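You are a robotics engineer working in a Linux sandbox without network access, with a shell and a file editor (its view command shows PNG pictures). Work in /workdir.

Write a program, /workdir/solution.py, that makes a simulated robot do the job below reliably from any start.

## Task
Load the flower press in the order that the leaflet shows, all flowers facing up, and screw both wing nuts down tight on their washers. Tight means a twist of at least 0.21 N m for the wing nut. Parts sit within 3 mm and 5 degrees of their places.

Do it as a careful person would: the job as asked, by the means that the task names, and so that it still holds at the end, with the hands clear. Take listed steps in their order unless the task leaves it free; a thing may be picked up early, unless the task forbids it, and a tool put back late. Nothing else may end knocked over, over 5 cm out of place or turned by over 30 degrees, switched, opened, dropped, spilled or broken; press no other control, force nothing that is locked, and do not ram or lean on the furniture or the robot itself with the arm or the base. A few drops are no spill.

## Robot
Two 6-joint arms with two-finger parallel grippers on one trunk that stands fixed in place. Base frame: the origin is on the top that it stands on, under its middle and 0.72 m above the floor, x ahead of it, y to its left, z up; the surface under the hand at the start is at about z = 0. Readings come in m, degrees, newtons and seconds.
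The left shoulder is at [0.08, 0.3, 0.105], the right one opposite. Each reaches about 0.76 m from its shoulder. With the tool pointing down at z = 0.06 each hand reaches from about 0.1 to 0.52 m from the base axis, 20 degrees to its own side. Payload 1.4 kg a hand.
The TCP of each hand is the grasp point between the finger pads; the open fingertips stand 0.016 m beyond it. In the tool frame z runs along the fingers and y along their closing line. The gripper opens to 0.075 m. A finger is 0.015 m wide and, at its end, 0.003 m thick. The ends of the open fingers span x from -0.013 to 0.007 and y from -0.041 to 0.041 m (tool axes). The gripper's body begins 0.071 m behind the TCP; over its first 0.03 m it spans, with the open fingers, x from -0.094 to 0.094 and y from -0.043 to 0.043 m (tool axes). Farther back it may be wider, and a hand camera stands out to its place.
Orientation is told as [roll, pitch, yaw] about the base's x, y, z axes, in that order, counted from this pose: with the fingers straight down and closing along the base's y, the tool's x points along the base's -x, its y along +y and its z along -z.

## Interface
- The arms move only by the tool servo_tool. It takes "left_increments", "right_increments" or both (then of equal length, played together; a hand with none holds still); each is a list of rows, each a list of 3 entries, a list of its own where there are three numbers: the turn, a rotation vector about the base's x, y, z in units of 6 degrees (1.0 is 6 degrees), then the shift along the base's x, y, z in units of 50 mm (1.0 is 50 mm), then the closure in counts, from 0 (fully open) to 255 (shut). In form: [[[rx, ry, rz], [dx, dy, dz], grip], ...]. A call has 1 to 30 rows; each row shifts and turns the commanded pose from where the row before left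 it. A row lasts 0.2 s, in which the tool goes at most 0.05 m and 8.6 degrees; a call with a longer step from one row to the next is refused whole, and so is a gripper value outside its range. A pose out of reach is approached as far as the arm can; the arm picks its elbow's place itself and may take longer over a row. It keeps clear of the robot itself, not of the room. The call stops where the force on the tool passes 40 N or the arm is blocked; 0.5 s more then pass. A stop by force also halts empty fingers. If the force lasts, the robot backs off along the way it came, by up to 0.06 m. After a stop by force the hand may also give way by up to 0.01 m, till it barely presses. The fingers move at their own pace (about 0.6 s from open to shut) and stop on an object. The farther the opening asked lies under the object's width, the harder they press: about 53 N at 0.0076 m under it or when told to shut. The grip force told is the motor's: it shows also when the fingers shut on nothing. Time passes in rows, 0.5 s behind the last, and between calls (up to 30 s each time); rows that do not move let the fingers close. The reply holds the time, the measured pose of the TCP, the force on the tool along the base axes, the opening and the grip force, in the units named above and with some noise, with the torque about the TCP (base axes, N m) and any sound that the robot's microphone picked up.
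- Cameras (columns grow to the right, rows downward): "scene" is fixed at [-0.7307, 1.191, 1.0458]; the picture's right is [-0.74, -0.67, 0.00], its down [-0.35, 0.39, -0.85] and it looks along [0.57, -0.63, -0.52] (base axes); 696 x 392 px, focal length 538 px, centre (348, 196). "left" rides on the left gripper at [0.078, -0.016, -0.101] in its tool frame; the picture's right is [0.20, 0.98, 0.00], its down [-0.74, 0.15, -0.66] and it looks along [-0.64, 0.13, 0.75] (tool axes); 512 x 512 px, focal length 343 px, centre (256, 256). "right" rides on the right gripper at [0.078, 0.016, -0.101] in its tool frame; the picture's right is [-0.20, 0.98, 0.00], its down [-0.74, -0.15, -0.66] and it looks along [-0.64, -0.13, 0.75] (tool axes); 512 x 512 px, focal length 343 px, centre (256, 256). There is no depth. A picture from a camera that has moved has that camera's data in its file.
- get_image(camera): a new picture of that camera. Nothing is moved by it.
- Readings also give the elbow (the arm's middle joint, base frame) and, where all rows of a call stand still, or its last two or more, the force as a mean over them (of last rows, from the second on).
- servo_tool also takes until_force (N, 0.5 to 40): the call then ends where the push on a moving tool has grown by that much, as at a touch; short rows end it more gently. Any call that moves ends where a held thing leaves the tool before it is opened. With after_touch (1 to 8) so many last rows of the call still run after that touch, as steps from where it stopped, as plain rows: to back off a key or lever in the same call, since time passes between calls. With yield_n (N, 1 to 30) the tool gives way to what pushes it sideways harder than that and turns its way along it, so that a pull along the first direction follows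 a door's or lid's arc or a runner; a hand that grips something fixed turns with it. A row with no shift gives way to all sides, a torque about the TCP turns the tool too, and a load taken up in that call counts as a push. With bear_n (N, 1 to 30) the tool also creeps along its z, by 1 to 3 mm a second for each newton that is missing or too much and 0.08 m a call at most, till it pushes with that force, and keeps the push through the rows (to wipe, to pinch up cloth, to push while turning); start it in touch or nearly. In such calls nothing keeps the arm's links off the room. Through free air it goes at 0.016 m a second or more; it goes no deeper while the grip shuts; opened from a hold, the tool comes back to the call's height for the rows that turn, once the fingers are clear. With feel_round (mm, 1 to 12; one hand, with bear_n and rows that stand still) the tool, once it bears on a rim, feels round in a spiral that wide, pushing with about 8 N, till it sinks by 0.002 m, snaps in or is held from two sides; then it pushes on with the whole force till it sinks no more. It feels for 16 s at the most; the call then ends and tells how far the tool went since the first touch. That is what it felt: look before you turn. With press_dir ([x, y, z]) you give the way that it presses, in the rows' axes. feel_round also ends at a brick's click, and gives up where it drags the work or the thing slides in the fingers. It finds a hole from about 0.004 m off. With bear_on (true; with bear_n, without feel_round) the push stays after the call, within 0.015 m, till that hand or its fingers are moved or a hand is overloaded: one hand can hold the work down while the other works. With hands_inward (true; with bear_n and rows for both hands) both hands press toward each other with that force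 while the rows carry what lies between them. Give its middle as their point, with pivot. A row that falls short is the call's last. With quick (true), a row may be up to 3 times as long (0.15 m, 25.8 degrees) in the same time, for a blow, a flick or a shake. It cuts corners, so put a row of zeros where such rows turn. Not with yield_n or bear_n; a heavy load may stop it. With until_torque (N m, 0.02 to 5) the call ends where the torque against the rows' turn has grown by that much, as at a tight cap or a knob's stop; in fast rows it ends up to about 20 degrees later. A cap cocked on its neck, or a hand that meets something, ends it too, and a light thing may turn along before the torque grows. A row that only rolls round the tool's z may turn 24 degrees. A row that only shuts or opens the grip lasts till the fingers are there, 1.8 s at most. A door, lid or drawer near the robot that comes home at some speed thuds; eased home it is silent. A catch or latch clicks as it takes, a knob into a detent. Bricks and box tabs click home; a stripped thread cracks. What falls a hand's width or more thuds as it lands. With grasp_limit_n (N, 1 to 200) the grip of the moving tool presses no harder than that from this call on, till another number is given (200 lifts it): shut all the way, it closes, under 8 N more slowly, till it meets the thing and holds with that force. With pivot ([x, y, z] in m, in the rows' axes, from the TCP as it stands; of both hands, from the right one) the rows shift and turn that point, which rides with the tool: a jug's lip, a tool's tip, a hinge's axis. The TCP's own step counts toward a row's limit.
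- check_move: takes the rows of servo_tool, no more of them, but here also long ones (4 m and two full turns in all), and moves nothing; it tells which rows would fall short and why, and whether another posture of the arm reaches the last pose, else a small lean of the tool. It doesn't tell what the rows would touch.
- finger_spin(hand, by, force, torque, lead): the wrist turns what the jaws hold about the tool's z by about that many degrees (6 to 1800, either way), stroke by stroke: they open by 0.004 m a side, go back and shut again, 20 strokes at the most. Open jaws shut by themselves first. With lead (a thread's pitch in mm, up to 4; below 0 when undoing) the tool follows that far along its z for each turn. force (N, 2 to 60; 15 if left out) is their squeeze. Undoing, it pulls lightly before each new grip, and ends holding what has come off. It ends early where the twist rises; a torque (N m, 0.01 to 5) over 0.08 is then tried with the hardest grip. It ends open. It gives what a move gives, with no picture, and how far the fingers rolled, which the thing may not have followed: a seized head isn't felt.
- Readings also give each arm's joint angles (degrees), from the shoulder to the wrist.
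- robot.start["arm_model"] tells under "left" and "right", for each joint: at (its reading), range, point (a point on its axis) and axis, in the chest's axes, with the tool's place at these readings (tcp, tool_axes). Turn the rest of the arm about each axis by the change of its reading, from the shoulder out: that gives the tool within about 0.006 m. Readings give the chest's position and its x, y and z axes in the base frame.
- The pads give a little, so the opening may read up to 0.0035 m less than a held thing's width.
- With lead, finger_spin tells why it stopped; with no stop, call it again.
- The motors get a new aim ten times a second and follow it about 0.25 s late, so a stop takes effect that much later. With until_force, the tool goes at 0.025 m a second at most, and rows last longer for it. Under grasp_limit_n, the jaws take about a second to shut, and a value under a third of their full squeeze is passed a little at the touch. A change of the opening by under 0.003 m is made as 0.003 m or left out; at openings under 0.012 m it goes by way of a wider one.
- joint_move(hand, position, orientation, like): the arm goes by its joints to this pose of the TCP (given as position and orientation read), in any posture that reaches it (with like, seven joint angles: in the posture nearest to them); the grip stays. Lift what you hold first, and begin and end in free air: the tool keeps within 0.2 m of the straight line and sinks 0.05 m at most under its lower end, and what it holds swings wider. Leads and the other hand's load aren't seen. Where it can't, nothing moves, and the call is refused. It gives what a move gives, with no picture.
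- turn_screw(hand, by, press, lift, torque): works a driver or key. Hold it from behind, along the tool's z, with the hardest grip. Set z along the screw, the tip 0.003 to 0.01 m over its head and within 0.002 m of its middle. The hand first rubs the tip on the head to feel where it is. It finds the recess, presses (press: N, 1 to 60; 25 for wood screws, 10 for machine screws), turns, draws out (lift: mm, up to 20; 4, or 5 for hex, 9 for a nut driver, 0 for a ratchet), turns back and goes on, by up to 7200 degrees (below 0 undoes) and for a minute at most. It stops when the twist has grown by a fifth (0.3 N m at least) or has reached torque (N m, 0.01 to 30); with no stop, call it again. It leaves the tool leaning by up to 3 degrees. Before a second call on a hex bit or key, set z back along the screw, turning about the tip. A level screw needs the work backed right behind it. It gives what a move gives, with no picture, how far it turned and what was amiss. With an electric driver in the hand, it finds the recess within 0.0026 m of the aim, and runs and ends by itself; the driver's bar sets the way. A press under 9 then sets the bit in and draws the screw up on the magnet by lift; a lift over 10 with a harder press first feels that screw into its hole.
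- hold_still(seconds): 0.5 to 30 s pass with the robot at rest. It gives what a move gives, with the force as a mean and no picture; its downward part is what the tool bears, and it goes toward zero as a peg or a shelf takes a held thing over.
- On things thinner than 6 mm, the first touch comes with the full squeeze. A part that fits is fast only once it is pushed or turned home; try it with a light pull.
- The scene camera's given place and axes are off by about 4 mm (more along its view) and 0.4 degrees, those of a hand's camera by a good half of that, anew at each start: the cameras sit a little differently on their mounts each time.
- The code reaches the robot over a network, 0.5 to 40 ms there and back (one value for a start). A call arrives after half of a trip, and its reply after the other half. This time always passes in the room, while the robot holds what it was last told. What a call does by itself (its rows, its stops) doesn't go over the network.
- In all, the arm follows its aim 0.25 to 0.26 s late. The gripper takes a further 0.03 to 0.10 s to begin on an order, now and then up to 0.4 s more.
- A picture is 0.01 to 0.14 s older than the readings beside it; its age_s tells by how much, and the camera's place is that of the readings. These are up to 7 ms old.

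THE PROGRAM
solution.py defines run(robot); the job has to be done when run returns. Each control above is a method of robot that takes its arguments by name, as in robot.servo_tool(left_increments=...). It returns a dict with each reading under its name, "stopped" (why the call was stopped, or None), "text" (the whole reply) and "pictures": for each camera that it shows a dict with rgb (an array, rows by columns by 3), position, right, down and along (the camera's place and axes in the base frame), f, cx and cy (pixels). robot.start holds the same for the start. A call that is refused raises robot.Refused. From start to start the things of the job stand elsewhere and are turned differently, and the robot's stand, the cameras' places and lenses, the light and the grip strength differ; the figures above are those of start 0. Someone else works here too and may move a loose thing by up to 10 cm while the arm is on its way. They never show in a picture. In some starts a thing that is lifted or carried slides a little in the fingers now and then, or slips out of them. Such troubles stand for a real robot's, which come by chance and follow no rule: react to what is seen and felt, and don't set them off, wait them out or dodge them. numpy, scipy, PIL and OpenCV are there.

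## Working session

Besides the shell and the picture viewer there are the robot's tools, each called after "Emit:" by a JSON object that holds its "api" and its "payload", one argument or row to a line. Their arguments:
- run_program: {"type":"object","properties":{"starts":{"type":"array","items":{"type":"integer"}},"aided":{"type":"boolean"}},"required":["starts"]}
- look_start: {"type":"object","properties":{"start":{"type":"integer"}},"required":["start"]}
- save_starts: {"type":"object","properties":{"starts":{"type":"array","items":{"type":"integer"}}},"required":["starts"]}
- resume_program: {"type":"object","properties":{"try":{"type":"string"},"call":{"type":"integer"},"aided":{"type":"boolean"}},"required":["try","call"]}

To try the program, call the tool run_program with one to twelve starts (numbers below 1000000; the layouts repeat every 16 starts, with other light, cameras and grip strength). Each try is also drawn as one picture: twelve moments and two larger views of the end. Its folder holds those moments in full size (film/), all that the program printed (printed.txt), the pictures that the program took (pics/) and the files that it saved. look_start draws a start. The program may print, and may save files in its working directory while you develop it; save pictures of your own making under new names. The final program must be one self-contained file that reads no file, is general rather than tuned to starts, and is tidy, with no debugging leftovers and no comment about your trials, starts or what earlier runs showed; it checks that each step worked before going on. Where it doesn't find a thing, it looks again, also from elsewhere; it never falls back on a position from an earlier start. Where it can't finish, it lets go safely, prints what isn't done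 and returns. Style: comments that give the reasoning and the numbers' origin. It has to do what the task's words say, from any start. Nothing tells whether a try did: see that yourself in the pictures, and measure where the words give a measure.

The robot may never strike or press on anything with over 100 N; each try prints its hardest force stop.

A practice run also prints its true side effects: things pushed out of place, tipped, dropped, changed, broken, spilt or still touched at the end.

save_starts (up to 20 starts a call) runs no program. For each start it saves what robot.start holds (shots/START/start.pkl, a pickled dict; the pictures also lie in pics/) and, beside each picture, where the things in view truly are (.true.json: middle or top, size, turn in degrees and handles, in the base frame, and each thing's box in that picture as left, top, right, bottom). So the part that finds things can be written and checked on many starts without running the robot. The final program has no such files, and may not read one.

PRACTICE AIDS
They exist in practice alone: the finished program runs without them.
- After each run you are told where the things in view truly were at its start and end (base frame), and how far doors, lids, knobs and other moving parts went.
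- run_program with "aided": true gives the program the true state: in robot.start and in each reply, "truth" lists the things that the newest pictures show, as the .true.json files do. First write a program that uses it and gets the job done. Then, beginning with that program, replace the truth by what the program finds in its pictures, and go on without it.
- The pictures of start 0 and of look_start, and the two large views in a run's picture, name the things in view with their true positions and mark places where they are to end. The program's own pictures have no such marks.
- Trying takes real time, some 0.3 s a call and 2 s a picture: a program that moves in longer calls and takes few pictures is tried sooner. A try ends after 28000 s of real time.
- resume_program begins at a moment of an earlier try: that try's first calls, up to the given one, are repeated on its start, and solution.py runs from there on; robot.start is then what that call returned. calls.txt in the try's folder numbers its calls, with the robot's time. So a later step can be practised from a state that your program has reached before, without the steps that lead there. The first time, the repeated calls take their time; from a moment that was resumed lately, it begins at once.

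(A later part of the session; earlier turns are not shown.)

```bash
cd /workdir/dev; cat p1_geom.py p2_view.py p3_shape.py
```

```text
import cv2
import numpy as np
from scipy.optimize import linear_sum_assignment, minimize
from scipy.spatial.transform import Rotation

# ---------------------------------------------------------------------------
# Rigid motions, as 4 x 4 matrices. Lengths are in metres, angles in degrees
# unless they are part of a twist (rotation vector in radians, then a shift).
# ---------------------------------------------------------------------------

MM = 1e-3
EX, EY, EZ = np.eye(3)
FINGERS_DOWN = np.diag([-1.0, 1.0, -1.0])   # the tool's axes at orientation [0, 0, 0]


def frame(rot=np.eye(3), pos=(0, 0, 0)):
    out = np.eye(4)
    out[:3, :3], out[:3, 3] = rot, pos
    return out


def shift(*vec):
    return frame(pos=np.hstack(vec))


def inverse(pose):
    return frame(pose[:3, :3].T, -pose[:3, :3].T @ pose[:3, 3])


def carry(pose, points):
    return np.asarray(points, float) @ pose[:3, :3].T + pose[:3, 3]


def unit(vec):
    vec = np.asarray(vec, float)
    return vec / np.maximum(np.linalg.norm(vec, axis=-1, keepdims=True), 1e-12)


def rotation(vec):
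    return cv2.Rodrigues(np.asarray(vec, float))[0]


def rotation_vector(rot):
    return Rotation.from_matrix(rot).as_rotvec()


def twisted(twist, pivot=(0, 0, 0)):
    """The motion that turns by twist[:3] about pivot and shifts by twist[3:]."""
    rot = rotation(twist[:3])
    return frame(rot, pivot - rot @ pivot + twist[3:])


def turn(axis, degrees, pivot=(0, 0, 0)):
    return twisted(np.r_[unit(axis) * np.radians(degrees), 0, 0, 0], np.asarray(pivot, float))


def twist_between(start, goal):
    """The twist about the origin of start that takes it to goal."""
    return np.r_[rotation_vector(goal[:3, :3] @ start[:3, :3].T), goal[:3, 3] - start[:3, 3]]


def apart(a, b):
    """How far two poses are apart; a turn counts by the way that it makes at 0.1 m."""
    return np.linalg.norm(twist_between(a, b) * [0.1, 0.1, 0.1, 1, 1, 1])


def between(start, goal, share):
    return twisted(twist_between(start, goal) * share, start[:3, 3]) @ start


def angle_between(a, b):
    return np.degrees(np.arccos(np.clip(unit(a) @ unit(b), -1, 1)))


def heading(vec):
    return np.degrees(np.arctan2(vec[1], vec[0]))


def wrap(angle, period=360.0):
    return (angle + period / 2) % period - period / 2


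def tool_pose(pos, yaw, pitch=0.0):
    """Fingers down at pos. A positive pitch swings the wrist over to the camera's side."""
    rot = turn(EZ, yaw)[:3, :3] @ turn(EY, -pitch)[:3, :3] @ FINGERS_DOWN
    return frame(rot, pos)


def tool_yaw(pose):
    return heading(pose[:3, 1]) - 90.0


def cross_matrix(vec):
    return np.array([[0, -vec[2], vec[1]], [vec[2], 0, -vec[0]], [-vec[1], vec[0], 0]])


def twist_moved(arm):
    """Re-expresses a twist about a point for a point that lies by arm from it."""
    out = np.eye(6)
    out[3:, :3] = -cross_matrix(arm)
    return out


# ---------------------------------------------------------------------------
# The kit. Everything is worked out in the mat's frame: origin on the table under
# the middle of the mat, x across it (away from the robot), y along it, z up.
# The sizes are those of the parts, measured against the mat's printed grid.
# ---------------------------------------------------------------------------

MAT_HALF = np.array([0.120, 0.420])
MAT_TOP = 0.006
GRID = 0.020
RAIL_TOP = 0.015                 # the flat parts wait on low rails, clear of the mat
RAIL_ROWS = (0.145, 0.227, 0.309, 0.391, -0.145, -0.227, -0.309, -0.390)
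PEDESTALS = ((-0.085, -0.025), (-0.085, -0.075))   # and the washers on short posts
PEDESTAL_TOP = 0.016
HALF_LENGTH = 0.100              # of the base, the lid, the pads and the blotters
HOLE_SPAN = 0.083                # their holes and the bolts lie this far from the middle
HOLE_RADIUS = 0.0038


# ---------------------------------------------------------------------------
# Pictures
# ---------------------------------------------------------------------------

def sample(image, pixels):
    """Bilinear values at any array of pixel places; NaN outside the picture."""
    flat = np.clip(pixels.reshape(-1, 2), -1e4, 1e4).astype(np.float32)
    count = len(flat)
    flat = np.vstack([flat, np.zeros((1024 - count % 1024, 2), np.float32)]).reshape(-1, 1024, 2)
    out = cv2.remap(image, flat[..., 0], flat[..., 1], cv2.INTER_LINEAR,
                    borderMode=cv2.BORDER_CONSTANT, borderValue=(np.nan,) * 4)
    return out.reshape(-1, *image.shape[2:])[:count].reshape(*pixels.shape[:-1], *image.shape[2:])


def grown(mask, size):
    """A mask grown by size pixels, or shrunk if size is negative."""
    kernel = cv2.getStructuringElement(cv2.MORPH_ELLIPSE, (2 * abs(size) + 1,) * 2)
    return (cv2.dilate if size > 0 else cv2.erode)(mask.astype(np.uint8), kernel) > 0


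def tukey(residual, scale):
    return np.clip(1 - (residual / scale) ** 2, 0, 1) ** 2


class View:
    """A picture and the pose of its camera (axes: right, down, along)."""

    def __init__(self, picture):
        self.rgb = np.asarray(picture["rgb"], np.float32)
        self.f = picture["f"]
        self.centre = np.array([picture["cx"], picture["cy"]]) - 0.5   # pixel middles are whole numbers
        u, _, vt = np.linalg.svd(np.array([picture["right"], picture["down"], picture["along"]]).T)
        self.told = frame(u @ vt, picture["position"])
        self.pose = self.told
        self.tool = None             # the pose of the hand that carries the camera
        self.surprise = None         # from the expected pose to the one measured on the grid, if it was
        self.smooth = cv2.GaussianBlur(self.rgb, (0, 0), 0.8)
        red, green, blue = np.moveaxis(self.smooth + 8, 2, 0)
        # Ratios of the colour channels don't depend on how bright the light is. The mat has from
        # 0.05 (glare, in a warm light) to 0.8 of this one, white about 0, wood and card less.
        self.blueness = np.log((green + blue) / 2 / red)
        self.bluish = (self.blueness > -0.02) & (blue > green) & (blue > 45) & (red < 235)
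        self.clear = np.zeros(self.rgb.shape[:2], bool)   # the pixels that the hand does not hide
        self.clear[3:-3, 3:-3] = True

    def shows(self, pixels):
        cols, rows = np.moveaxis(np.clip(pixels.round(), 0, np.array(self.clear.shape[::-1]) - 1).astype(int), -1, 0)
        return self.clear[rows, cols]

    @property
    def eye(self):
        return self.pose[:3, 3]

    def project(self, points, pose=None):
        pose = self.pose if pose is None else pose
        local = (np.asarray(points, float) - pose[:3, 3]) @ pose[:3, :3]
        return local[..., :2] / np.maximum(local[..., 2:], 1e-3) * self.f + self.centre

    def rays(self, pixels, pose=None):
        pose = self.pose if pose is None else pose
        flat = (np.asarray(pixels, float) - self.centre) / self.f
        return np.concatenate([flat, np.ones(flat.shape[:-1] + (1,))], -1) @ pose[:3, :3].T

    def on_plane(self, pixels, height, pose=None):
        pose = self.pose if pose is None else pose
        rays = self.rays(pixels, pose)
        return pose[:3, 3] + rays * ((height - pose[2, 3]) / np.minimum(rays[..., 2:], -1e-3))

    def pixel_jacobian(self, points, normals, pivot, pose=None):
        """How far the points' images go along normals for a twist of the points about pivot."""
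        pose = self.pose if pose is None else pose
        local = (points - pose[:3, 3]) @ pose[:3, :3]
        slope = np.c_[normals, -(normals * local[:, :2]).sum(1) / local[:, 2]] * (self.f / local[:, 2:])
        slope = slope @ pose[:3, :3].T
        return np.c_[np.cross(points - pivot, slope), slope]

    def line_normals(self, points, tangents, pose=None):
        pixels = self.project(points, pose)
        along = unit(self.project(points + tangents * MM, pose) - pixels)
        return pixels, np.c_[along[:, 1], -along[:, 0]]


def bare_mat(spots):
    """Whether the blue of the mat shows at these places while the kit is laid out."""
    x, y = np.abs(spots[..., 0]), spots[..., 1]
    press = (x < 0.033) & (np.abs(y) < 0.104)   # with its cradle
    parts = (x < HALF_LENGTH) & (np.abs(y[..., None] - RAIL_ROWS).min(-1) < 0.027)
    return (x < MAT_HALF[0]) & (np.abs(y) < MAT_HALF[1]) & ~press & ~parts


class GridLines:
    """The thin light lines of the mat's grid in one picture. They give the camera's true pose
    to about 0.1 mm, where the motors' readings are off by up to 20 mm and 6 degrees."""

    def __init__(self, view):
        self.view = view
        self.palest = None           # the mat's least blueness, once its lines have been fitted
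        level = cv2.GaussianBlur(np.log(view.rgb @ np.float32([0.6, 0.4, 0]) + 15), (0, 0), 1.3)
        gx, gy = cv2.Sobel(level, -1, 1, 0) / 8, cv2.Sobel(level, -1, 0, 1) / 8
        xx, yy, xy = (cv2.Sobel(level, -1, *order) / 4 for order in ((2, 0), (0, 2), (1, 1)))
        spread = np.hypot((xx - yy) / 2, xy)
        across, along = (xx + yy) / 2 - spread, (xx + yy) / 2 + spread   # principal curvatures
        angle = 0.5 * np.arctan2(2 * xy, xx - yy) + np.pi / 2
        nx, ny = np.cos(angle), np.sin(angle)
        step = -(gx * nx + gy * ny) / np.minimum(across, -1e-9)          # to the line's crest
        inside = grown(grown(view.bluish, 1), -4) & view.clear
        grain = np.median(np.abs(along[inside])) + 1e-6 if inside.any() else 1.0
        crest = (inside & (np.abs(step * nx) < 0.55) & (np.abs(step * ny) < 0.55)
                 & (-across > 3 * grain) & (np.abs(along) < -0.5 * across))
        rows, cols = np.nonzero(crest)
        normals = np.c_[nx[crest], ny[crest]]
        pixels = np.c_[cols, rows] + step[crest, None] * normals
        # Sharpened edges have bright fringes that would pass for lines, but their two sides differ.
        one, other = (np.log(sample(view.smooth, pixels + side * normals) + 15) for side in (-5, 5))
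        line = np.abs(one - other).max(1) < 0.12
        self.pixels, self.tangents = pixels[line], normals[line] @ [[0, 1], [-1, 0]]
        self.weights = np.minimum(-across[crest] / grain / 8, 1)[line]

    def sorted_by_axis(self, pose):
        """The crest pixels that run along the grid, and which coordinate is constant on each."""
        spots = self.view.on_plane(self.pixels, MAT_TOP, pose)
        runs = np.abs(unit(self.view.on_plane(self.pixels + self.tangents, MAT_TOP, pose) - spots))
        axis = (runs[:, 0] > runs[:, 1]).astype(int)
        keep = (runs[:, :2].min(1) < 0.33) & (np.linalg.norm(spots - pose[:3, 3], axis=1) < 0.55)
        return self.pixels[keep], axis[keep], self.weights[keep]

    def search(self, pose):
        """Like fit, from a rough pose: first finds the tilt, turn and height at which the lines
        repeat every 20 mm."""
        pixels, axis, weights = self.sorted_by_axis(pose)
        if len(pixels) < 200:
            return None
        some = np.linspace(0, len(pixels) - 1, 700).astype(int)
        rays, axis, weights = self.view.rays(pixels[some], pose), axis[some], weights[some]
        weights = np.stack([weights * (axis == 0), weights * (axis == 1)], 1).astype(np.complex64)
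        # Steps of 1.75 degrees and 2 % keep the lines within a third of a square over the picture.
        heights = (pose[2, 3] - MAT_TOP) * np.exp(np.arange(-0.14, 0.141, 0.02))
        steps = np.radians(np.arange(-8.75, 8.8, 1.75))
        best = (0.0,)
        for vec in np.stack(np.meshgrid(steps, steps, steps), -1).reshape(-1, 3):
            turned = rays @ rotation(vec).T
            slope = np.where(axis, turned[:, 1], turned[:, 0]) / -turned[:, 2]
            phase = (2 * np.pi / GRID * np.outer(heights, slope)).astype(np.float32)
            sums = (np.cos(phase) + 1j * np.sin(phase)) @ weights
            k = np.abs(sums).sum(1).argmax()
            if np.abs(sums[k]).sum() > best[0]:
                best = (np.abs(sums[k]).sum(), vec, heights[k], -np.angle(sums[k]) / (2 * np.pi) * GRID)
        _, vec, height, place = best
        place = place + np.round((pose[:2, 3] - place) / GRID) * GRID
        return self.fit(frame(rotation(vec) @ pose[:3, :3], [*place, height + MAT_TOP]))

    def fit(self, pose):
        """Refines a pose that is good to a third of a square. Returns it with its information
        matrix (for a twist about the camera), or None if the lines don't bear it out."""
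        pixels, axis, weights = self.sorted_by_axis(pose)
        if len(pixels) < 150:
            return None
        index, tangents = np.arange(len(axis)), np.eye(3)[1 - axis]
        damping = np.diag([np.radians(2) ** -2] * 3 + [0.01 ** -2] * 3)
        for scale in (8, 6, 4, 2.5, 1.5, 1.2, 1.0, 1.0):
            spots = self.view.on_plane(pixels, MAT_TOP, pose)
            spots[index, axis] = np.round(spots[index, axis] / GRID) * GRID
            expected, normals = self.view.line_normals(spots, tangents, pose)
            miss = ((pixels - expected) * normals).sum(1)
            trust = weights * tukey(miss, scale) * (np.abs(spots[:, :2]) < MAT_HALF - 0.005).all(1)
            jac = -self.view.pixel_jacobian(spots, normals, pose[:3, 3], pose)
            normal = jac.T @ (jac * trust[:, None])
            pose = twisted(np.linalg.solve(normal + damping, jac.T @ (trust * miss)), pose[:3, 3]) @ pose
        # Chance alone puts about a sixth of the weight within a pixel of a line; a true fit 0.7.
        if trust.sum() < 0.45 * weights.sum() or min(trust[axis == 0].sum(), trust[axis == 1].sum()) < 25:
            return None
        self.palest = np.percentile(sample(self.view.blueness, pixels[trust > 0.3]), 5)
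        return pose, normal   # as if each pixel were good to 1 px: neighbours' errors go together

    def right_square(self, pose):
        """The grid repeats, so it leaves whole squares open. The mat's outline, the press and the rows
        of parts settle that. Returns None unless one choice leads the rest by 150 sampled pixels."""
        view = self.view
        pixels = np.stack(np.meshgrid(np.arange(2, 512, 4), np.arange(2, 512, 4)), -1).reshape(-1, 2)
        pixels = pixels[view.shows(pixels) & (view.smooth[pixels[:, 1], pixels[:, 0]].max(1) > 25)]
        votes = np.clip((view.blueness[pixels[:, 1], pixels[:, 0]] - (0.7 * self.palest - 0.04)) / 0.05, -1, 1)
        spots = view.on_plane(pixels, 0.012, pose)[:, :2]   # between the mat's height and the parts'
        steps = np.arange(-4, 5) * GRID
        scores = sorted((votes[bare_mat(spots + [dx, dy])].sum(), dx, dy) for dx in steps for dy in steps)
        return self.fit(shift(*scores[-1][1:], 0) @ pose) if scores[-1][0] - scores[-2][0] > 150 else None


def find_mat(scene):
    """The mat's pose in the base frame, to a centimetre or two, from the fixed camera: where the
    pattern of dark blue between light parts fits best, seen from above. None if it fits nowhere."""
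    cell = 0.004
    xs, ys = np.arange(-0.15, 0.75, cell), np.arange(-1.0, 1.0, cell)
    ground = np.stack(np.broadcast_arrays(xs[:, None], ys[None, :], 0.012), -1)
    rgb = np.log(np.nan_to_num(sample(scene.smooth, scene.project(ground)), nan=100) + 15)
    darkness = cv2.GaussianBlur(rgb[..., 0], (0, 0), 0.05 / cell) - rgb[..., 0]
    votes = np.clip(darkness, -0.4, 0.4) + np.clip(rgb[..., 2] - rgb[..., 0], -0.1, 0.4)
    reach = int(np.hypot(*MAT_HALF) / cell) + 8
    grid = np.stack(np.meshgrid(*[np.arange(-reach, reach + 1) * cell] * 2, indexing="ij"), -1)
    best = (-np.inf,)
    for yaw in np.arange(-30, 30.1, 1.0):
        spots = grid @ turn(EZ, yaw)[:2, :2]
        blue, near = bare_mat(spots), (np.abs(spots) < MAT_HALF + 0.025).all(-1)
        pattern = blue / blue.sum() - (near & ~blue) / (near & ~blue).sum()
        score = cv2.filter2D(votes, -1, pattern.astype(np.float32), borderType=cv2.BORDER_CONSTANT)
        i, j = np.unravel_index(score.argmax(), score.shape)
        best = max(best, (score[i, j], yaw, xs[i], ys[j]))
    return shift(best[2], best[3], 0) @ turn(EZ, best[1]) if best[0] > 0.15 else None


# ---------------------------------------------------------------------------
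# Shapes, and fitting their outlines to the edges in pictures
# ---------------------------------------------------------------------------

def ring(radius, z, x=0.0, count=24):
    angles = np.linspace(0, 2 * np.pi, count, endpoint=False)
    return np.c_[x + radius * np.cos(angles), radius * np.sin(angles), np.full(count, z)]


class Shape:
    """A thing in its own frame: convex pieces, given by their corners, and the rims of its holes,
    each running anticlockwise when seen from the side on which it shows."""

    def __init__(self, pieces, rims=(), plain=False):
        self.pieces, self.rims = list(pieces), list(rims)
        self.plain = plain           # whether its colour stays the same from the edge inward

    def hulls(self, view, pose):
        """Each piece's silhouette, as a loop of its corners."""
        loops = []
        for piece in self.pieces:
            points = carry(pose, piece)
            order = cv2.convexHull(view.project(points).astype(np.float32), returnPoints=False)
            loops.append(points[order[:, 0]])
        return loops

    def mask(self, view, pose):
        out = np.zeros(view.rgb.shape[:2], np.uint8)
        for loop in self.hulls(view, pose):
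            cv2.fillConvexPoly(out, np.clip(view.project(loop), -4000, 4000).round().astype(np.int32), 1)
        return out > 0

    def outline(self, view, pose, spacing=3.0):
        """Points on the visible outline, their pixels, and the normals there, away from the thing."""
        loops = self.hulls(view, pose)
        for rim in self.rims:
            rim = carry(pose, rim)
            if np.cross(rim[1] - rim[0], rim[2] - rim[1]) @ (view.eye - rim[0]) > 0:
                loops.append(rim)
        corners = [view.project(loop) for loop in loops]
        sides = [np.roll(loop, -1, 0) - loop for loop in corners]
        outward = [unit(side[:, ::-1] * [1, -1]) for side in sides]
        found = []
        for k, loop in enumerate(loops):
            ends = np.r_[0, np.cumsum(np.minimum(np.linalg.norm(sides[k], axis=1), 900))]
            gap = spacing if k < len(self.pieces) else spacing / 2.5
            stations = np.arange(gap / 2, ends[-1], gap)
            side = np.searchsorted(ends, stations) - 1
            share = ((stations - ends[side]) / (ends[side + 1] - ends[side]))[:, None]
            points = loop[side] * (1 - share) + loop[(side + 1) % len(loop)] * share
            pixels = view.project(points)
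            keep = np.ones(len(points), bool)
            for other in range(len(self.pieces) if k < len(self.pieces) else 0):
                if other != k:
                    keep &= (pixels @ outward[other].T - (corners[other] * outward[other]).sum(1)).max(1) > 0.5
            found.append(np.c_[points, pixels, outward[k][side]][keep])
        found = np.vstack(found)
        return found[:, :3], found[:, 3:5], found[:, 5:]


def nearest_edges(view, pixels, normals, reach, plain):
    """Along each normal, the offset to the likeliest edge within reach pixels, and its weight."""
    steps = np.arange(-reach - 3, reach + 1.6, 0.5)
    line = pixels[:, None] + steps[:, None] * normals[:, None]
    beside = normals[:, None, ::-1] * [0.8, -0.8]
    profile = sum(sample(view.rgb, line + k * beside) for k in (-1, 0, 1)) / 3
    slope = np.nan_to_num(np.linalg.norm(profile[:, 5:-1] - profile[:, 3:-3], axis=2))
    steps, before, peak, after = steps[5:-3], slope[:, :-2], slope[:, 1:-1], slope[:, 2:]
    strength = peak / (peak + 20) * ((peak >= before) & (peak > after) & (peak > 5))
    if plain:
        deep = np.log(sample(view.smooth, pixels - (reach + 4) * normals) + 20)
        strength = strength * np.nan_to_num(
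            1 / (1 + (np.linalg.norm(np.log(profile[:, 1:-7] + 20) - deep[:, None], axis=2) / 0.3) ** 2))
    row, best = np.arange(len(pixels)), (strength * np.exp(-0.5 * (steps / reach) ** 2)).argmax(1)
    before, peak, after = before[row, best], peak[row, best], after[row, best]
    offsets = steps[best] + 0.25 * (after - before) / np.maximum(2 * peak - before - after, 1e-3)
    # The pictures' gamma makes the brighter side of an edge look wider, by up to 0.4 px.
    inner, outer = (np.nan_to_num(profile[row, best + k].sum(1)) + 30 for k in (2, 8))
    return offsets - 0.6 * (inner - outer) / (inner + outer), strength[row, best]


class Fit:
    """A shape's pose fitted to its outline in some pictures, starting from a guess. The guess
    counts as a measurement too: spread tells how good it is (degrees, then metres, in its own axes)."""

    def __init__(self, shape, guess, views, spread, reaches=(6, 4, 2.5, 1.5), ignore=None):
        axes = np.kron(np.eye(2), guess[:3, :3])
        sigma = np.maximum(np.r_[np.radians(spread[:3]), spread[3:]], 1e-6)
        prior = axes @ np.diag(sigma ** -2.0) @ axes.T
        pose = guess
        for reach in reaches:
            jac, offsets, weights = np.zeros((0, 6)), np.zeros(0), np.zeros(0)
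            for view in views:
                points, pixels, normals = shape.outline(view, pose)
                keep = view.shows(pixels) if ignore is None else ~ignore(points, pixels, view)
                found = nearest_edges(view, pixels[keep], normals[keep], reach, shape.plain)
                jac = np.vstack([jac, view.pixel_jacobian(points[keep], normals[keep], pose[:3, 3])])
                offsets, weights = np.r_[offsets, found[0]], np.r_[weights, found[1]]
            step = np.zeros(6)
            for scale in (2.0, 1.0, 0.7, 0.6):
                trust = weights * tukey(offsets - jac @ step, scale * reach)
                self.information = jac.T @ (jac * trust[:, None])
                step = np.linalg.solve(self.information + prior,
                                       jac.T @ (trust * offsets) + prior @ twist_between(pose, guess))
            pose = twisted(step, pose[:3, 3]) @ pose
        self.pose, self.count = pose, len(offsets)
        # The share of the outline that lies on an edge: about 0.15 by chance, 0.5 to 0.8 when right.
        self.support = (weights * tukey(offsets - jac @ step, 1.5)).sum() / max(self.count, 1)


def best_fit(shape, guesses, views, spread, reaches, enough=1.0, **options):
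    """The best of the fits from several guesses; the first one with enough support will do."""
    best = None
    for guess in guesses:
        fit = Fit(shape, guess, views, spread, reaches, **options)
        best = fit if best is None or fit.support > best.support else best
        if best.support > enough:
            break
    return best


def rounded_outline(half_width, radius, z, inset=0.0):
    arc = np.array([[np.cos(a), np.sin(a)] for a in np.radians([0, 30, 60, 90])]) * (radius - inset)
    corner = arc + [HALF_LENGTH - radius, half_width - radius]
    return np.array([[sx * x, sy * y, z] for sx in (-1, 1) for sy in (-1, 1) for x, y in corner])


# The flat parts: origin in the middle of the top face, x along them. A pad's or a blotter's top
# face stands out from its darker sides. The lid's does not, so its whole silhouette is used.
SHEET = Shape([np.array([[x, y, 0] for x in (-HALF_LENGTH, HALF_LENGTH) for y in (-0.027, 0.027)])],
              [ring(HOLE_RADIUS, 0, x) for x in (-HOLE_SPAN, HOLE_SPAN)], plain=True)
BOARD = Shape([np.vstack([rounded_outline(0.028, 4 * MM, z * MM, inset * MM)
                          for z, inset in ((0, 0.8), (-0.8, 0), (-9.2, 0), (-10, 0.8))])],
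              [ring(HOLE_RADIUS, -0.8 * MM, x) for x in (-HOLE_SPAN, HOLE_SPAN)])


# A finger in cross sections, in mm in the tool's frame: z, its back edge's x, its front edge's x,
# its inner face (from the half opening) and its outer face. Measured with the other hand's camera.
FINGER = np.array([[16, -4.9, 4.3, 0, 2.3], [14.5, -6.9, 6.3, 0, 2.4], [5, -15.3, 6.3, 0, 4.1],
                   [-20, -37, 6.3, 0.5, 12], [-35, -53, 6.3, 1.5, 21], [-43, -66, 6.3, 2, 27],
                   [-50, -95, 6.3, 2, 27], [-62, -95, 6.3, 2, 27]]) * MM
TIP = FINGER[0, 0]


def finger_shape(opening, cuts=None):
    """Both fingers, each as a stack of convex slices between the given cross sections."""
    cuts = cuts or [(k, k + 1) for k in range(len(FINGER) - 1)]
    return Shape([np.array([[x, side * (opening / 2 + y), z] for z, *section in FINGER[first:last + 1]
                            for x in section[:2] for y in section[2:]])
                  for side in (-1, 1) for first, last in cuts])


def hand_points(*openings):
    """Points all over the fingers, at each of these openings, and on the gripper's body and camera."""
    depths = np.r_[FINGER[:, 0], np.arange(0.012, -0.06, -0.004)]
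    sections = np.array([np.interp(-depths, -FINGER[:, 0], FINGER[:, k]) for k in range(5)]).T
    fingers = [[x, side * (opening / 2 + y), z] for z, back, front, *faces in sections
               for x in np.linspace(back, front, 2 + int((front - back) / 0.008))
               for y in faces for side in (-1, 1) for opening in openings]
    body = [[x, y, z] for z, front in ((-0.071, 0.094), (-0.104, 0.110))
            for x in np.linspace(-0.094, front, 26) for y in np.linspace(-0.043, 0.043, 12)]
    return np.array(fingers + body)


def block(x, y, half_x, half_y, top):
    return np.array([[x + sx * half_x, y + sy * half_y, top] for sx in (-1, 1) for sy in (-1, 1)])


class Relief:
    """A map of the heights of some convex things, for planning where the hand fits."""
    CELL, SIZE = MM, 1500

    def __init__(self, things):
        self.heights = np.zeros((self.SIZE, self.SIZE), np.float32)
        for points in sorted(things, key=lambda points: points[:, 2].max()):
            cv2.fillConvexPoly(self.heights, cv2.convexHull(self.cells(points)), float(points[:, 2].max()))
        self.widened = cv2.dilate(self.heights, np.ones((5, 5), np.uint8))

    def cells(self, points):
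        return np.clip(np.round(points[..., :2] / self.CELL) + self.SIZE // 2, 0, self.SIZE - 1).astype(np.int32)

    def under(self, points):
        cells = self.cells(points)
        return self.heights[cells[..., 1], cells[..., 0]].astype(float)

    def met(self, view, pixel, above):
        """Where the ray through a pixel first comes within above of a level surface."""
        spots = view.on_plane(np.tile(pixel, (150, 1)), np.linspace(BOLT_TOP, 0, 150)[:, None] + above)
        lower = spots[:, 2] - above - self.under(spots)
        floor = self.under(spots[np.argmax((lower < 0.01 * MM) & (lower > -2 * MM))])
        return view.on_plane(pixel, floor + above)

    def clearance(self, tool, hand):
        """How far the hand could sink. It keeps 2 mm from things sideways, and above them from 0.3 mm
        at the fingertips to 5 mm at the body."""
        points = carry(tool, hand)
        cells = self.cells(points)
        margins = 0.3 * MM + 0.06 * np.maximum(TIP - 5 * MM - hand[:, 2], 0)
        return (points[:, 2] - margins - self.widened[cells[:, 1], cells[:, 0]]).min()


# The wing nut: origin in the middle of its seating face, z along its bore, x along its wings.
WING = np.array([[5, 1.8], [8.4, 1.7], [14.5, 6.7], [16.2, 11.7], [15.3, 15.6], [12.1, 16.7], [9, 15],
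                 [5.5, 9.2]]) * MM
WING_TIP = WING[3]
NUT = Shape([np.vstack([ring(6.9 * MM, 0), ring(5.7 * MM, 8.3 * MM)])]
            + [np.array([[side * x, y, z] for x, z in WING for y in (-1.3 * MM, 1.3 * MM)]) for side in (-1, 1)],
            [ring(3 * MM, 0)[::-1], ring(3 * MM, 8.3 * MM)])
WASHER_THICKNESS = 1.6 * MM
WASHER = Shape([ring(9.05 * MM, 0, count=32)], [ring(3.45 * MM, 0)], plain=False)   # its top face
BOLT_TOP, BASE_TOP = 0.059, 0.018


def bolts_shape(foot, sides=(-1, 1)):
    """The bolts from the height foot up, in the press's frame (x along it, z = 0 on the table)."""
    cuts = ((2.9 * MM, foot), (2.9 * MM, BOLT_TOP - 1.5 * MM), (2.0 * MM, BOLT_TOP))
    return Shape([np.vstack([ring(*cut, side * HOLE_SPAN) for cut in cuts]) for side in sides],
                 [ring(2.05 * MM, BOLT_TOP, side * HOLE_SPAN) for side in sides])
```

```bash
cd /workdir/dev; cat p3r_read.py p4_arm.py
```

```text
# ---------------------------------------------------------------------------
# Reading the leaflet
# ---------------------------------------------------------------------------

# The share of red, green and blue that each blotter's flowers take out of the light, on the page
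# and on their paper. Unlike the colours themselves, this holds in any light.
BLOTTERS = {"pink": unit([0.22, 0.71, 0.67]), "yellow": unit([0.13, 0.23, 0.96]), "purple": unit([0.46, 0.77, 0.44])}


def panel_points(depths, across=(-24, -12, 0, 12, 24)):
    """Points in each of the first ten panels (five to a row, 78.5 by 84 mm), in mm from the middle
    of the panel's top edge and slanting as the drawings do. The page's y is to its left, z up it."""
    return np.array([[[0, 78.5 * (2 - panel % 5) - right, -84 * (panel // 5) - depth - 0.15 * right]
                      for depth in depths for right in across] for panel in range(10)]) * MM


def read_leaflet(view):
    """The layers that panels 2 to 9 add, or None if the ten panels don't all show. The leaflet leans
    back on the raised table behind the mat; its pose is the one that puts its drawings on ink."""
    dimmest = view.smooth.min(2) + 5
    paper = cv2.morphologyEx(dimmest, cv2.MORPH_CLOSE, np.ones((45, 45), np.uint8))
    ink = cv2.GaussianBlur(np.minimum((1 - dimmest / paper) / 0.25, 1), (0, 0), 1.0)
    drawn = panel_points((40, 47, 56))
    blank = np.hstack([panel_points((26, 74), (-12, 0, 12, 24)), panel_points((42, 54), (-39, 39))])

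    def page(x, y, z, yaw, lean):
        return shift(x, y, z) @ turn(EZ, yaw) @ turn(EY, lean)

    def contrast(points):
        values = np.nan_to_num(sample(ink, view.project(points)), nan=0.5)
        return values[..., :drawn.shape[1]].mean(-1) - values[..., drawn.shape[1]:].mean(-1)

    pattern = np.hstack([drawn, blank])
    places = np.stack(np.meshgrid(np.arange(0.23, 0.34, 0.01), np.arange(-0.24, 0.24, 0.008),
                                  np.arange(0.355, 0.39, 0.007)), -1).reshape(-1, 3)
    best = (-1.0,)
    for yaw in range(-12, 13, 4):
        scores = contrast(places[:, None, None] + carry(page(0, 0, 0, yaw, 30), pattern)).mean(1)
        best = max(best, (scores.max(), *places[scores.argmax()], yaw, 30))
    steps = np.array([5 * MM, 5 * MM, 5 * MM, 2, 2])
    found = minimize(lambda change: -contrast(carry(page(*best[1:] + change * steps), pattern)).mean(),
                     np.zeros(5), method="Nelder-Mead", options={"initial_simplex": np.eye(6)[:, :5]})
    pose = page(*best[1:] + found.x * steps)
    debug('leaflet', np.array(best[1:] + found.x * steps) * [1e3, 1e3, 1e3, 1, 1], contrast(carry(pose, pattern)))
    floating = panel_points((38, 40, 42))
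    if not view.shows(view.project(carry(pose, floating[:9]))).all() or contrast(carry(pose, pattern))[:9].min() < 0.4:
        return None
    # The new layer floats on top in each drawing. The paper beside it tells the light's colour.
    layer, white = (np.median(sample(view.smooth, view.project(carry(pose, points))), axis=1)
                    for points in (floating, panel_points((24, 26))))
    absorbed = np.log(white / layer)[1:8]
    # The pads are the four darkest. The three blotters are told apart by their tints.
    pale = np.argsort(np.linalg.norm(absorbed, axis=1))[:len(BLOTTERS)]
    likeness = unit(absorbed[pale]) @ np.array(list(BLOTTERS.values())).T
    names = {pale[row]: list(BLOTTERS)[col] for row, col in zip(*linear_sum_assignment(-likeness))}
    debug(absorbed.astype(float).round(2).tolist(), likeness.max(1))
    return [names.get(k, "pad") for k in range(len(absorbed))] + ["lid"]


# ---------------------------------------------------------------------------
# The arms
# ---------------------------------------------------------------------------

class Trouble(Exception):
    """A step has failed in a way that its own retries could not put right."""


class Lost(Trouble):
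    """A part is not where it was believed to be, in the hand or on the table."""

    def __init__(self, part, what):
        super().__init__(f"the {part.name} {what}")
        self.part = part


MAX_OPENING = 0.075
JOINT_MARGIN = 3.0               # degrees
CARRY_HEIGHT = 0.095             # of the TCP: a held part then clears the bolts by 20 mm
HOVER = 0.020                    # the last look before a grip is taken from this far above it
CLEAR_OF_MAST = 0.18             # from this x on, in the base frame, the hand may stand at any yaw
BODY_ROW = 385                   # from this row on, a hand's camera sees the gripper's body
TURNING = [0, 1, 3, 4, 5, 6]     # the third of the seven listed joints is a dummy
# How far each joint usually stays behind its aim through friction, in degrees.
STICTION = np.radians([0.06, 0.18, 0.16, 0.42, 0.46, 0.58])
WRIST = np.arange(6) > 2
# The left hand camera in its tool's frame, as the pictures tell it; the right one is its mirror image.
LEFT_CAMERA = frame(np.array([[0.2028, -0.7385, -0.6430], [0.9792, 0.1530, 0.1332], [0.0, -0.6566, 0.7542]]),
                    [0.0782, -0.0162, -0.1010])

# What stands between the motors' readings and the true pose: usual value and spread of each figure.
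OFFSET, PLAY, SAG, MOUNT, FOOT = (slice(6 * k, 6 * k + 6) for k in range(5))
FAULT_MEAN = np.r_[np.zeros(6),                                        # the joints' zeros
                   np.radians([-0.12, -0.04, 0, -0.04, -0.05, -0.08]),  # slack in the gears
                   np.radians([0, 1.6, 0, 5.5, 6.5, 0]),                # sag, per metre of lever
                   np.zeros(6),                                        # the camera on its mount
                   np.radians([0, -0.9, 0]), 0, 0, 0]                  # the arm's foot against the mat
FAULT_SPREAD = np.r_[np.radians([2.0, 2.0, 2.5, 3.0, 3.0, 4.0]), np.radians([0.04] * 6),
                     np.radians([0.01, 1.5, 2.0, 2.0, 2.0, 2.0]), np.radians([0.25] * 3), [0.05 * MM] * 3,
                     np.radians([0.5, 0.5, 2.0]), 0.025, 0.025, 0.006]
UNEXPLAINED = np.r_[np.radians([0.12] * 3), [0.4 * MM] * 3]   # what these figures leave over


class Kinematics:
    """One arm's joints as the robot describes them, in the base frame."""

    def __init__(self, model, chest):
        self.rest = np.radians(np.array(model["at"])[TURNING])
        self.limits = np.radians(np.array(model["range"])[TURNING])
        self.limits[2, 0] = np.radians(32)   # with the elbow straighter than this, the hand wobbles
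        self.points = carry(chest, np.array(model["point"])[TURNING])
        self.axes = unit(np.array(model["axis"])[TURNING] @ chest[:3, :3].T)
        self.tool = chest @ frame(Rotation.from_matrix(np.array(model["tool_axes"]).T).as_matrix(), model["tcp"])

    @staticmethod
    def chain(points, axes, angles):
        """Turns each joint by its angle. Returns the last link's motion and the moved joints."""
        motion, new_points, new_axes = np.eye(4), [], []
        for point, axis, angle in zip(points, axes, angles):
            new_points.append(motion[:3, :3] @ point + motion[:3, 3])
            new_axes.append(motion[:3, :3] @ axis)
            rot = rotation(axis * angle)
            motion = motion @ frame(rot, point - rot @ point)
        return motion, np.array(new_points), np.array(new_axes)

    def forward(self, joints):
        motion, points, axes = self.chain(self.points, self.axes, joints - self.rest)
        return motion @ self.tool, points, axes

    @staticmethod
    def jacobian(points, axes, pivot):
        return np.c_[axes, np.cross(axes, pivot - points)].T

    def solve(self, goal, seed):
        """The joint angles for a pose, in the posture of seed, and whether they reach it."""
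        joints = seed.copy()
        scale = np.r_[[0.2] * 3, 1, 1, 1]
        for _ in range(60):
            tool, points, axes = self.forward(joints)
            miss = twist_between(tool, goal) * scale
            if np.linalg.norm(miss) < 0.05 * MM:
                break
            jac = self.jacobian(points, axes, tool[:3, 3]) * scale[:, None]
            step = np.linalg.solve(jac.T @ jac + 1e-5 * np.eye(6), jac.T @ miss)
            joints += step / max(1.0, np.abs(step).max() / 0.35)
        joints[5] = wrap(joints[5], 2 * np.pi)
        return joints, np.linalg.norm(miss) < MM

    def slack(self, joints):
        """Degrees to the nearest joint limit."""
        return np.degrees(np.minimum(joints - self.limits[:, 0], self.limits[:, 1] - joints).min())


class Arm:
    """One arm, driven in true poses in the mat's frame. Every picture of the grid is a measurement
    of where the hand really is; from these it keeps learning how the readings err."""

    def __init__(self, robot, hand, mat):
        self.robot, self.hand = robot, hand
        self.side = 1 if hand == "left" else -1
        self.to_mat = inverse(mat)
        start = robot.start
        self.kin = Kinematics(start["arm_model"][hand],
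                              frame(np.array(start["chest axes"]).T, start["chest position"]))
        mirror = np.diag([1.0, self.side, 1.0, 1.0])
        self.mount = mirror @ LEFT_CAMERA @ np.diag([self.side, 1.0, 1.0, 1.0])
        self.faults = FAULT_MEAN.copy()
        self.fixes = []              # the measurements so far
        self.last_fix = None         # (told pose, what the model left unexplained there)
        self.seen_mount = self.mount # the mount as the fingertips in the pictures show it
        self.tip_views = []
        self.grip = 0
        self.load = None             # the part in the hand
        self.play = np.zeros(6)      # on which side of its slack each joint lies, -1 to 1
        self.told = None
        self.take(start)
        self.aim = self.told         # the commanded pose

    # -- readings ------------------------------------------------------------

    def take(self, reply):
        self.reply = reply
        told = frame(Rotation.from_euler("xyz", reply[self.hand + "_orientation"], degrees=True).as_matrix()
                     @ FINGERS_DOWN, reply[self.hand + "_position"])
        joints = np.radians(np.array(reply[self.hand + "_joint angles"])[TURNING])
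        if self.told is not None:
            moved = joints - self.joints
            if np.abs(moved).max() < np.radians(3):   # the pose is told more finely than the angles
                moved = np.linalg.solve(self.jacobian(), twist_between(self.told, told))
            self.play = np.clip(self.play + moved / np.radians(0.15), -1, 1)
        self.told, self.joints = told, joints
        self.opening = reply[self.hand + "_gripper_width"]
        self.squeeze = reply[self.hand + "_finger_force"]
        self.force = self.to_mat[:3, :3] @ reply[self.hand + "_force"]
        self.torque = self.to_mat[:3, :3] @ reply[self.hand + "_wrist_torque"]
        return reply

    def distance(self, spot):
        """From the shoulder's upright axis."""
        return np.linalg.norm((carry(self.to_mat, self.kin.points[0]) - spot)[:2])

    def jacobian(self):
        return self.kin.jacobian(*self.kin.forward(self.joints)[1:], self.told[:3, 3])

    # -- from readings to true poses -----------------------------------------

    def posture(self, joints, play):
        """The joints' places and axes, and the levers on which the arm's weight acts at them."""
        tool, points, axes = self.kin.forward(joints)
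        hand = (points[5] + tool[:3, 3]) / 2
        weights_at = np.array([hand, 0.3 * points[2] + 0.35 * (points[3] + hand), (points[3] + hand) / 2,
                               hand, hand, hand])
        return points, axes, (np.cross(weights_at - points, -EZ) * axes).sum(1), play

    def distortion(self, posture):
        """The motion that takes a told pose to the true one, and the true joints."""
        points, axes, levers, play = posture
        errors = self.faults[OFFSET] + self.faults[PLAY] * play + self.faults[SAG] * levers
        motion, points, axes = self.kin.chain(points, axes, errors)
        foot = self.to_mat @ twisted(self.faults[FOOT], self.kin.points[0])
        return foot @ motion, carry(foot, points), axes @ foot[:3, :3].T

    @property
    def camera(self):
        """The camera's true pose in the tool's frame."""
        return twisted(self.faults[MOUNT], TIP * EZ) @ self.seen_mount

    def refit(self):
        """Gauss-Newton on all measurements, the newer ones counting more."""
        for _ in range(4 if len(self.fixes) < 4 else 1):
            normal = np.diag(FAULT_SPREAD ** -2.0)
            slope = normal @ (FAULT_MEAN - self.faults)
            for age, (told, posture, seen, information) in enumerate(reversed(self.fixes[-60:])):
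                motion, points, axes = self.distortion(posture)
                camera = motion @ told @ self.camera
                joints = self.kin.jacobian(points, axes, camera[:3, 3])
                foot = twist_moved(camera[:3, 3] - points[0]) @ np.kron(np.eye(2), self.to_mat[:3, :3])
                tool = motion @ told
                mount = twist_moved(camera[:3, 3] - carry(tool, TIP * EZ)) @ np.kron(np.eye(2), tool[:3, :3])
                jac = np.hstack([joints, joints * posture[3], joints * posture[2], mount, foot])
                miss = twist_between(camera, seen)
                weight = information / (1 + age / 15)
                if len(self.fixes) > 4:
                    weight = weight / (1 + miss @ information @ miss / 40)
                normal += jac.T @ weight @ jac
                slope += jac.T @ weight @ miss
            self.faults = self.faults + np.linalg.solve(normal, slope)

    def find_fingertips(self, picture):
        """The camera sits up to 5 mm off its told place. The open fingertips in its pictures show
        where; several pictures are used, since a dark background can hide a dark finger."""
        view = View(picture)
        view.pose = self.mount
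        self.tip_views.append(view)
        guesses = [shift(x, 0, z) for x in (-2.5 * MM, 2.5 * MM) for z in (-2.5 * MM, 2.5 * MM)]
        fit = best_fit(finger_shape(self.opening, [(0, 2)]), guesses, self.tip_views,
                       [0, 0, 0.3] + [4 * MM] * 3, (8, 5, 3, 2, 1.5, 1.5),
                       ignore=lambda points, *_: points[:, 2] < points[:, 2].max() - 8 * MM)
        self.seen_mount = inverse(fit.pose) @ self.mount

    def correction(self, told):
        """Close to where the last picture was taken, what the model left over there still applies."""
        if self.last_fix is None:
            return np.eye(4)
        there, leftover, pivot = self.last_fix
        away = twist_between(there, told)
        share = np.exp(-np.sum(away[3:] ** 2) / 0.08 ** 2 - np.sum(away[:3] ** 2) / np.radians(50) ** 2)
        return twisted(leftover * share, pivot)

    @property
    def pose(self):
        """The tool's true pose now."""
        return self.correction(self.told) @ self.distortion(self.posture(self.joints, self.play))[0] @ self.told

    def told_for(self, goal, seed=None):
        """The reading at which the tool truly is at goal, its joint angles, and if it is in reach."""
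        told = self.told @ inverse(self.pose) @ goal
        joints = seed = self.joints if seed is None else seed
        for _ in range(3):
            joints, reached = self.kin.solve(told, joints)
            play = np.clip(self.play + (joints - seed) / np.radians(0.15), -1, 1)
            told = inverse(self.correction(told) @ self.distortion(self.posture(joints, play))[0]) @ goal
        return told, joints, reached

    def room(self, goal):
        """Degrees to the nearest joint limit at goal; negative if it is out of reach."""
        _, joints, reached = self.told_for(goal)
        return self.kin.slack(joints) if reached else -90.0

    def look(self, afresh=False):
        """A new picture, with its true pose if enough of the grid shows in it. With afresh, the pose
        is found without trusting the model, which needs the kit as it is laid out at first."""
        picture = self.robot.get_image(camera=self.hand)["pictures"][self.hand]
        if len(self.tip_views) < 5 and self.opening > MAX_OPENING - MM:
            self.find_fingertips(picture)
        view = View(picture)
        told = view.told @ inverse(self.mount)
        posture = self.posture(self.joints, self.play)
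        view.tool = self.correction(told) @ self.distortion(posture)[0] @ told
        view.pose = view.tool @ self.camera
        view.clear &= ~grown(finger_shape(self.opening).mask(view, view.tool), 3)
        view.clear[BODY_ROW:] = False
        grid = GridLines(view)
        if afresh:
            found = grid.search(view.pose)
            found = found and grid.right_square(found[0])
        else:
            found = grid.fit(view.pose) or len(grid.pixels) > 800 and grid.search(view.pose)
        if found:
            seen, information = found
            view.surprise = twist_between(view.pose, seen)
            self.fixes.append((told, posture, seen,
                               np.linalg.inv(np.linalg.inv(information) + np.diag(UNEXPLAINED ** 2))))
            self.refit()
            expected = self.distortion(posture)[0] @ told @ self.camera
            # Where little of the grid shows, the model has its say in the directions that it leaves open.
            prior = np.diag((2 * UNEXPLAINED) ** -2.0)
            leftover = np.linalg.solve(information + prior, information @ twist_between(expected, seen))
            self.last_fix = (told, leftover, expected[:3, 3])
            view.pose = twisted(leftover, expected[:3, 3]) @ expected
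            view.tool = view.pose @ inverse(self.camera)
        return view

    # -- motion --------------------------------------------------------------

    def row(self, before, aim):
        step = twist_between(before, aim)
        return [(np.degrees(step[:3]) / 6).tolist(), (step[3:] / 0.05).tolist(), self.grip]

    def play_rows(self, aims, **options):
        rows = [self.row(*pair) for pair in zip([self.aim] + aims, aims)]
        try:
            reply = self.take(self.robot.servo_tool(**{self.hand + "_increments": rows}, **options))
        except self.robot.Refused as refusal:
            raise Trouble(f"a move of the {self.hand} arm was refused: {refusal}") from refusal
        short = "out of reach" in reply["text"]
        self.aim = self.told if reply["stopped"] or short else aims[-1]
        if short:
            raise Trouble(f"the {self.hand} arm cannot follow its path")
        return reply["stopped"]

    @property
    def holds(self):
        return self.squeeze > 1.0 and self.opening > 3 * MM

    def send(self, aims, **options):
        """Plays a list of aims (told poses) as rows. Returns why it stopped early, or None."""
        for first in range(0, len(aims), 30):
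            stopped = self.play_rows(aims[first:first + 30], **options)
            if self.load and (stopped or not self.holds):
                self.play_rows([self.aim] * 4)   # empty fingers go on closing
                if not self.holds:
                    part, self.load = self.load, None
                    part.pose = self.pose @ part.in_hand
                    raise Lost(part, f"has slipped out of the {self.hand} hand")
            if stopped:
                return stopped
        return None

    def line_to(self, aim, joints, pace):
        """Aims along a straight line, easing in and out, with the wrist turning the way its range allows."""
        start, by_joints = self.aim, np.degrees((joints - self.joints)[[0, 5]] @ self.kin.axes[[0, 5], 2])
        yaw = by_joints + wrap(tool_yaw(aim) - tool_yaw(start) - by_joints)
        lean = rotation_vector((turn(EZ, yaw) @ start)[:3, :3].T @ aim[:3, :3])
        way = aim[:3, 3] - start[:3, 3]
        span = max(np.linalg.norm(way) / min(pace * 0.2, 0.045), (abs(yaw) + np.degrees(np.linalg.norm(lean))) / 8)
        count = int(np.ceil(span - 1e-6))
        shares = np.r_[0.5, np.ones(count - 1), 0.5] if count > 1 else np.ones(1)
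        return [shift(way * share) @ turn(EZ, yaw * share, start[:3, 3]) @ start @ frame(rotation(lean * share))
                for share in np.cumsum(shares) / shares.sum()]

    def move(self, goal, pace=0.2, rest=1, **options):
        """Straight to a true pose at pace m/s."""
        told, joints, reached = self.told_for(goal)
        if not reached or self.kin.slack(joints) < 0:
            raise Trouble(f"the {self.hand} hand does not reach {np.round(goal[:3, 3], 3)}")
        return self.steer(told, joints, pace, rest, **options)

    def steer(self, told, joints, pace, rest, **options):
        """Straight to a told pose. Each joint is aimed past its goal by what friction will keep it
        behind, which brings the hand within a millimetre or two."""
        jac = self.kin.jacobian(*self.kin.forward(joints)[1:], told[:3, 3])
        wanted = joints - self.joints
        if np.abs(wanted).max() < np.radians(3):
            wanted = np.linalg.solve(jac, twist_between(self.told, told))
        # A wrist joint that sticks can't make a very small step: the first three joints make up for it.
        idle = WRIST & (np.abs(wanted) < STICTION / 2)
        change = np.where(idle, -wanted, 0)
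        change[:3] = -np.linalg.solve(jac[3:, :3], jac[3:] @ change)
        behind = np.clip(np.linalg.solve(self.jacobian(), twist_between(self.told, self.aim)), -0.01, 0.01)
        kept = np.where(WRIST, 0.5 * idle, 0.55 ** len(self.line_to(told, joints, pace)))
        lead = np.clip((wanted + change) * np.where(WRIST, 2, 0.35), -STICTION, STICTION) + kept * behind
        aim = twisted(jac @ (change + lead), told[:3, 3]) @ told
        stopped = self.send(self.line_to(aim, joints, pace) + [aim] * rest, **options)
        if stopped and not options:
            raise Trouble(f"the {self.hand} arm was stopped: {stopped}")
        return stopped

    def settle(self, goal, points=TIP * EZ, level=0.5 * MM, height=0.8 * MM, tries=12):
        """Every move scatters by about 0.7 mm, so try again until the given points of the tool are
        within level of their goal sideways and within height of it vertically."""
        for attempt in range(tries + 1):
            off = np.atleast_2d(carry(self.pose, points) - carry(goal, points))
            miss = max(np.linalg.norm(off[:, :2], axis=1).max() / level, np.abs(off[:, 2]).max() / height)
            if miss < 1 + 0.05 * attempt or attempt == tries:
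                return miss
            self.move(goal, 0.05)

    def follow(self, goals, **options):
        """Through a chain of true poses, one to a row, with leads as in move."""
        aims, before, lead = [], self.joints, np.zeros(6)
        for goal in goals:
            told, joints, _ = self.told_for(goal, before)
            lead = np.clip(lead + 2 * (joints - before), -STICTION, STICTION)
            jac = self.kin.jacobian(*self.kin.forward(joints)[1:], told[:3, 3])
            aims.append(twisted(jac @ lead, told[:3, 3]) @ told)
            before = joints
        return self.send(aims, **options)

    def over(self, pose):
        """The pose from which the hand goes down to a pose: at carrying height and about upright, clear
        of the robot's mast, and nearer to the shoulder if the wrist can't stay upright so far out."""
        pitch = np.clip(np.degrees(np.arctan2(-pose[2, 0], -pose[2, 2])), -10, 30)
        lean, height = tool_pose(np.zeros(3), tool_yaw(pose), pitch), max(CARRY_HEIGHT, pose[2, 3])
        if self.load:
            height = max(height, BOLT_TOP + 0.016 - self.load.corners(lean @ self.load.in_hand)[:, 2].min())
        spot = carry(inverse(self.to_mat), pose[:3, 3])
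        spot[0] = max(spot[0], CLEAR_OF_MAST)
        out = (spot - self.kin.points[0]) * [1, 1, 0]
        poses = [shift(carry(self.to_mat, spot - back * unit(out))[:2], height) @ lean
                 for back in np.arange(0, max(np.linalg.norm(out) - 0.3, MM), 0.03)]
        return next((over for over in poses if self.room(over) > JOINT_MARGIN), poses[0])

    def way_up(self, pose):
        """The poses by which the hand leaves a pose: first straight up, if it is to go sideways or right itself."""
        over = self.over(pose)
        aside = apart(shift(0, 0, over[2, 3] - pose[2, 3]) @ pose, over) > 0.012
        return [shift(0, 0, HOVER) @ pose] * bool(aside and pose[2, 3] < CARRY_HEIGHT - HOVER) + [over]

    def rise(self):
        way = self.way_up(self.pose)
        if apart(self.pose, way[-1]) > 8 * MM:
            for pose in way:
                self.move(pose, 0.1, rest=0)

    def travel(self, goal):
        """Up, across and down to goal."""
        if apart(shift(0, 0, goal[2, 3] - self.pose[2, 3]) @ self.pose, goal) > 0.012:
            self.rise()
            over = self.over(goal)
            if apart(over, goal) > 8 * MM:
                self.move(over, rest=0)
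        self.move(goal, 0.1 if goal[2, 3] < CARRY_HEIGHT - 5 * MM else 0.2)

    def swing(self, degrees):
        """To the posture that it had at the start, swung outward about the shoulder."""
        joints = self.kin.rest + np.radians(degrees * self.side * np.sign(self.kin.axes[0, 2])) * np.eye(6)[0]
        told = self.kin.forward(joints)[0]
        if apart(self.told, told) > 0.01:
            self.steer(told, joints, 0.2, 0)

    def follows(self, poses):
        """Whether the robot itself finds the way through these poses clear of its own body."""
        aims = [self.aim] + [self.told_for(pose)[0] for pose in self.way_up(self.pose) + poses]
        rows = [self.row(*pair) for pair in zip(aims, aims[1:])]
        return "fall short" not in self.robot.check_move(**{self.hand + "_increments": rows})["text"]

    def aim_opening(self, opening):
        """Sets the opening that the fingers go to during the next rows."""
        self.grip = int(round(np.clip(255 * (1 - opening / MAX_OPENING), 0, 255)))

    def set_opening(self, opening, **options):
        self.aim_opening(opening)
        self.send([self.aim], **options)
```

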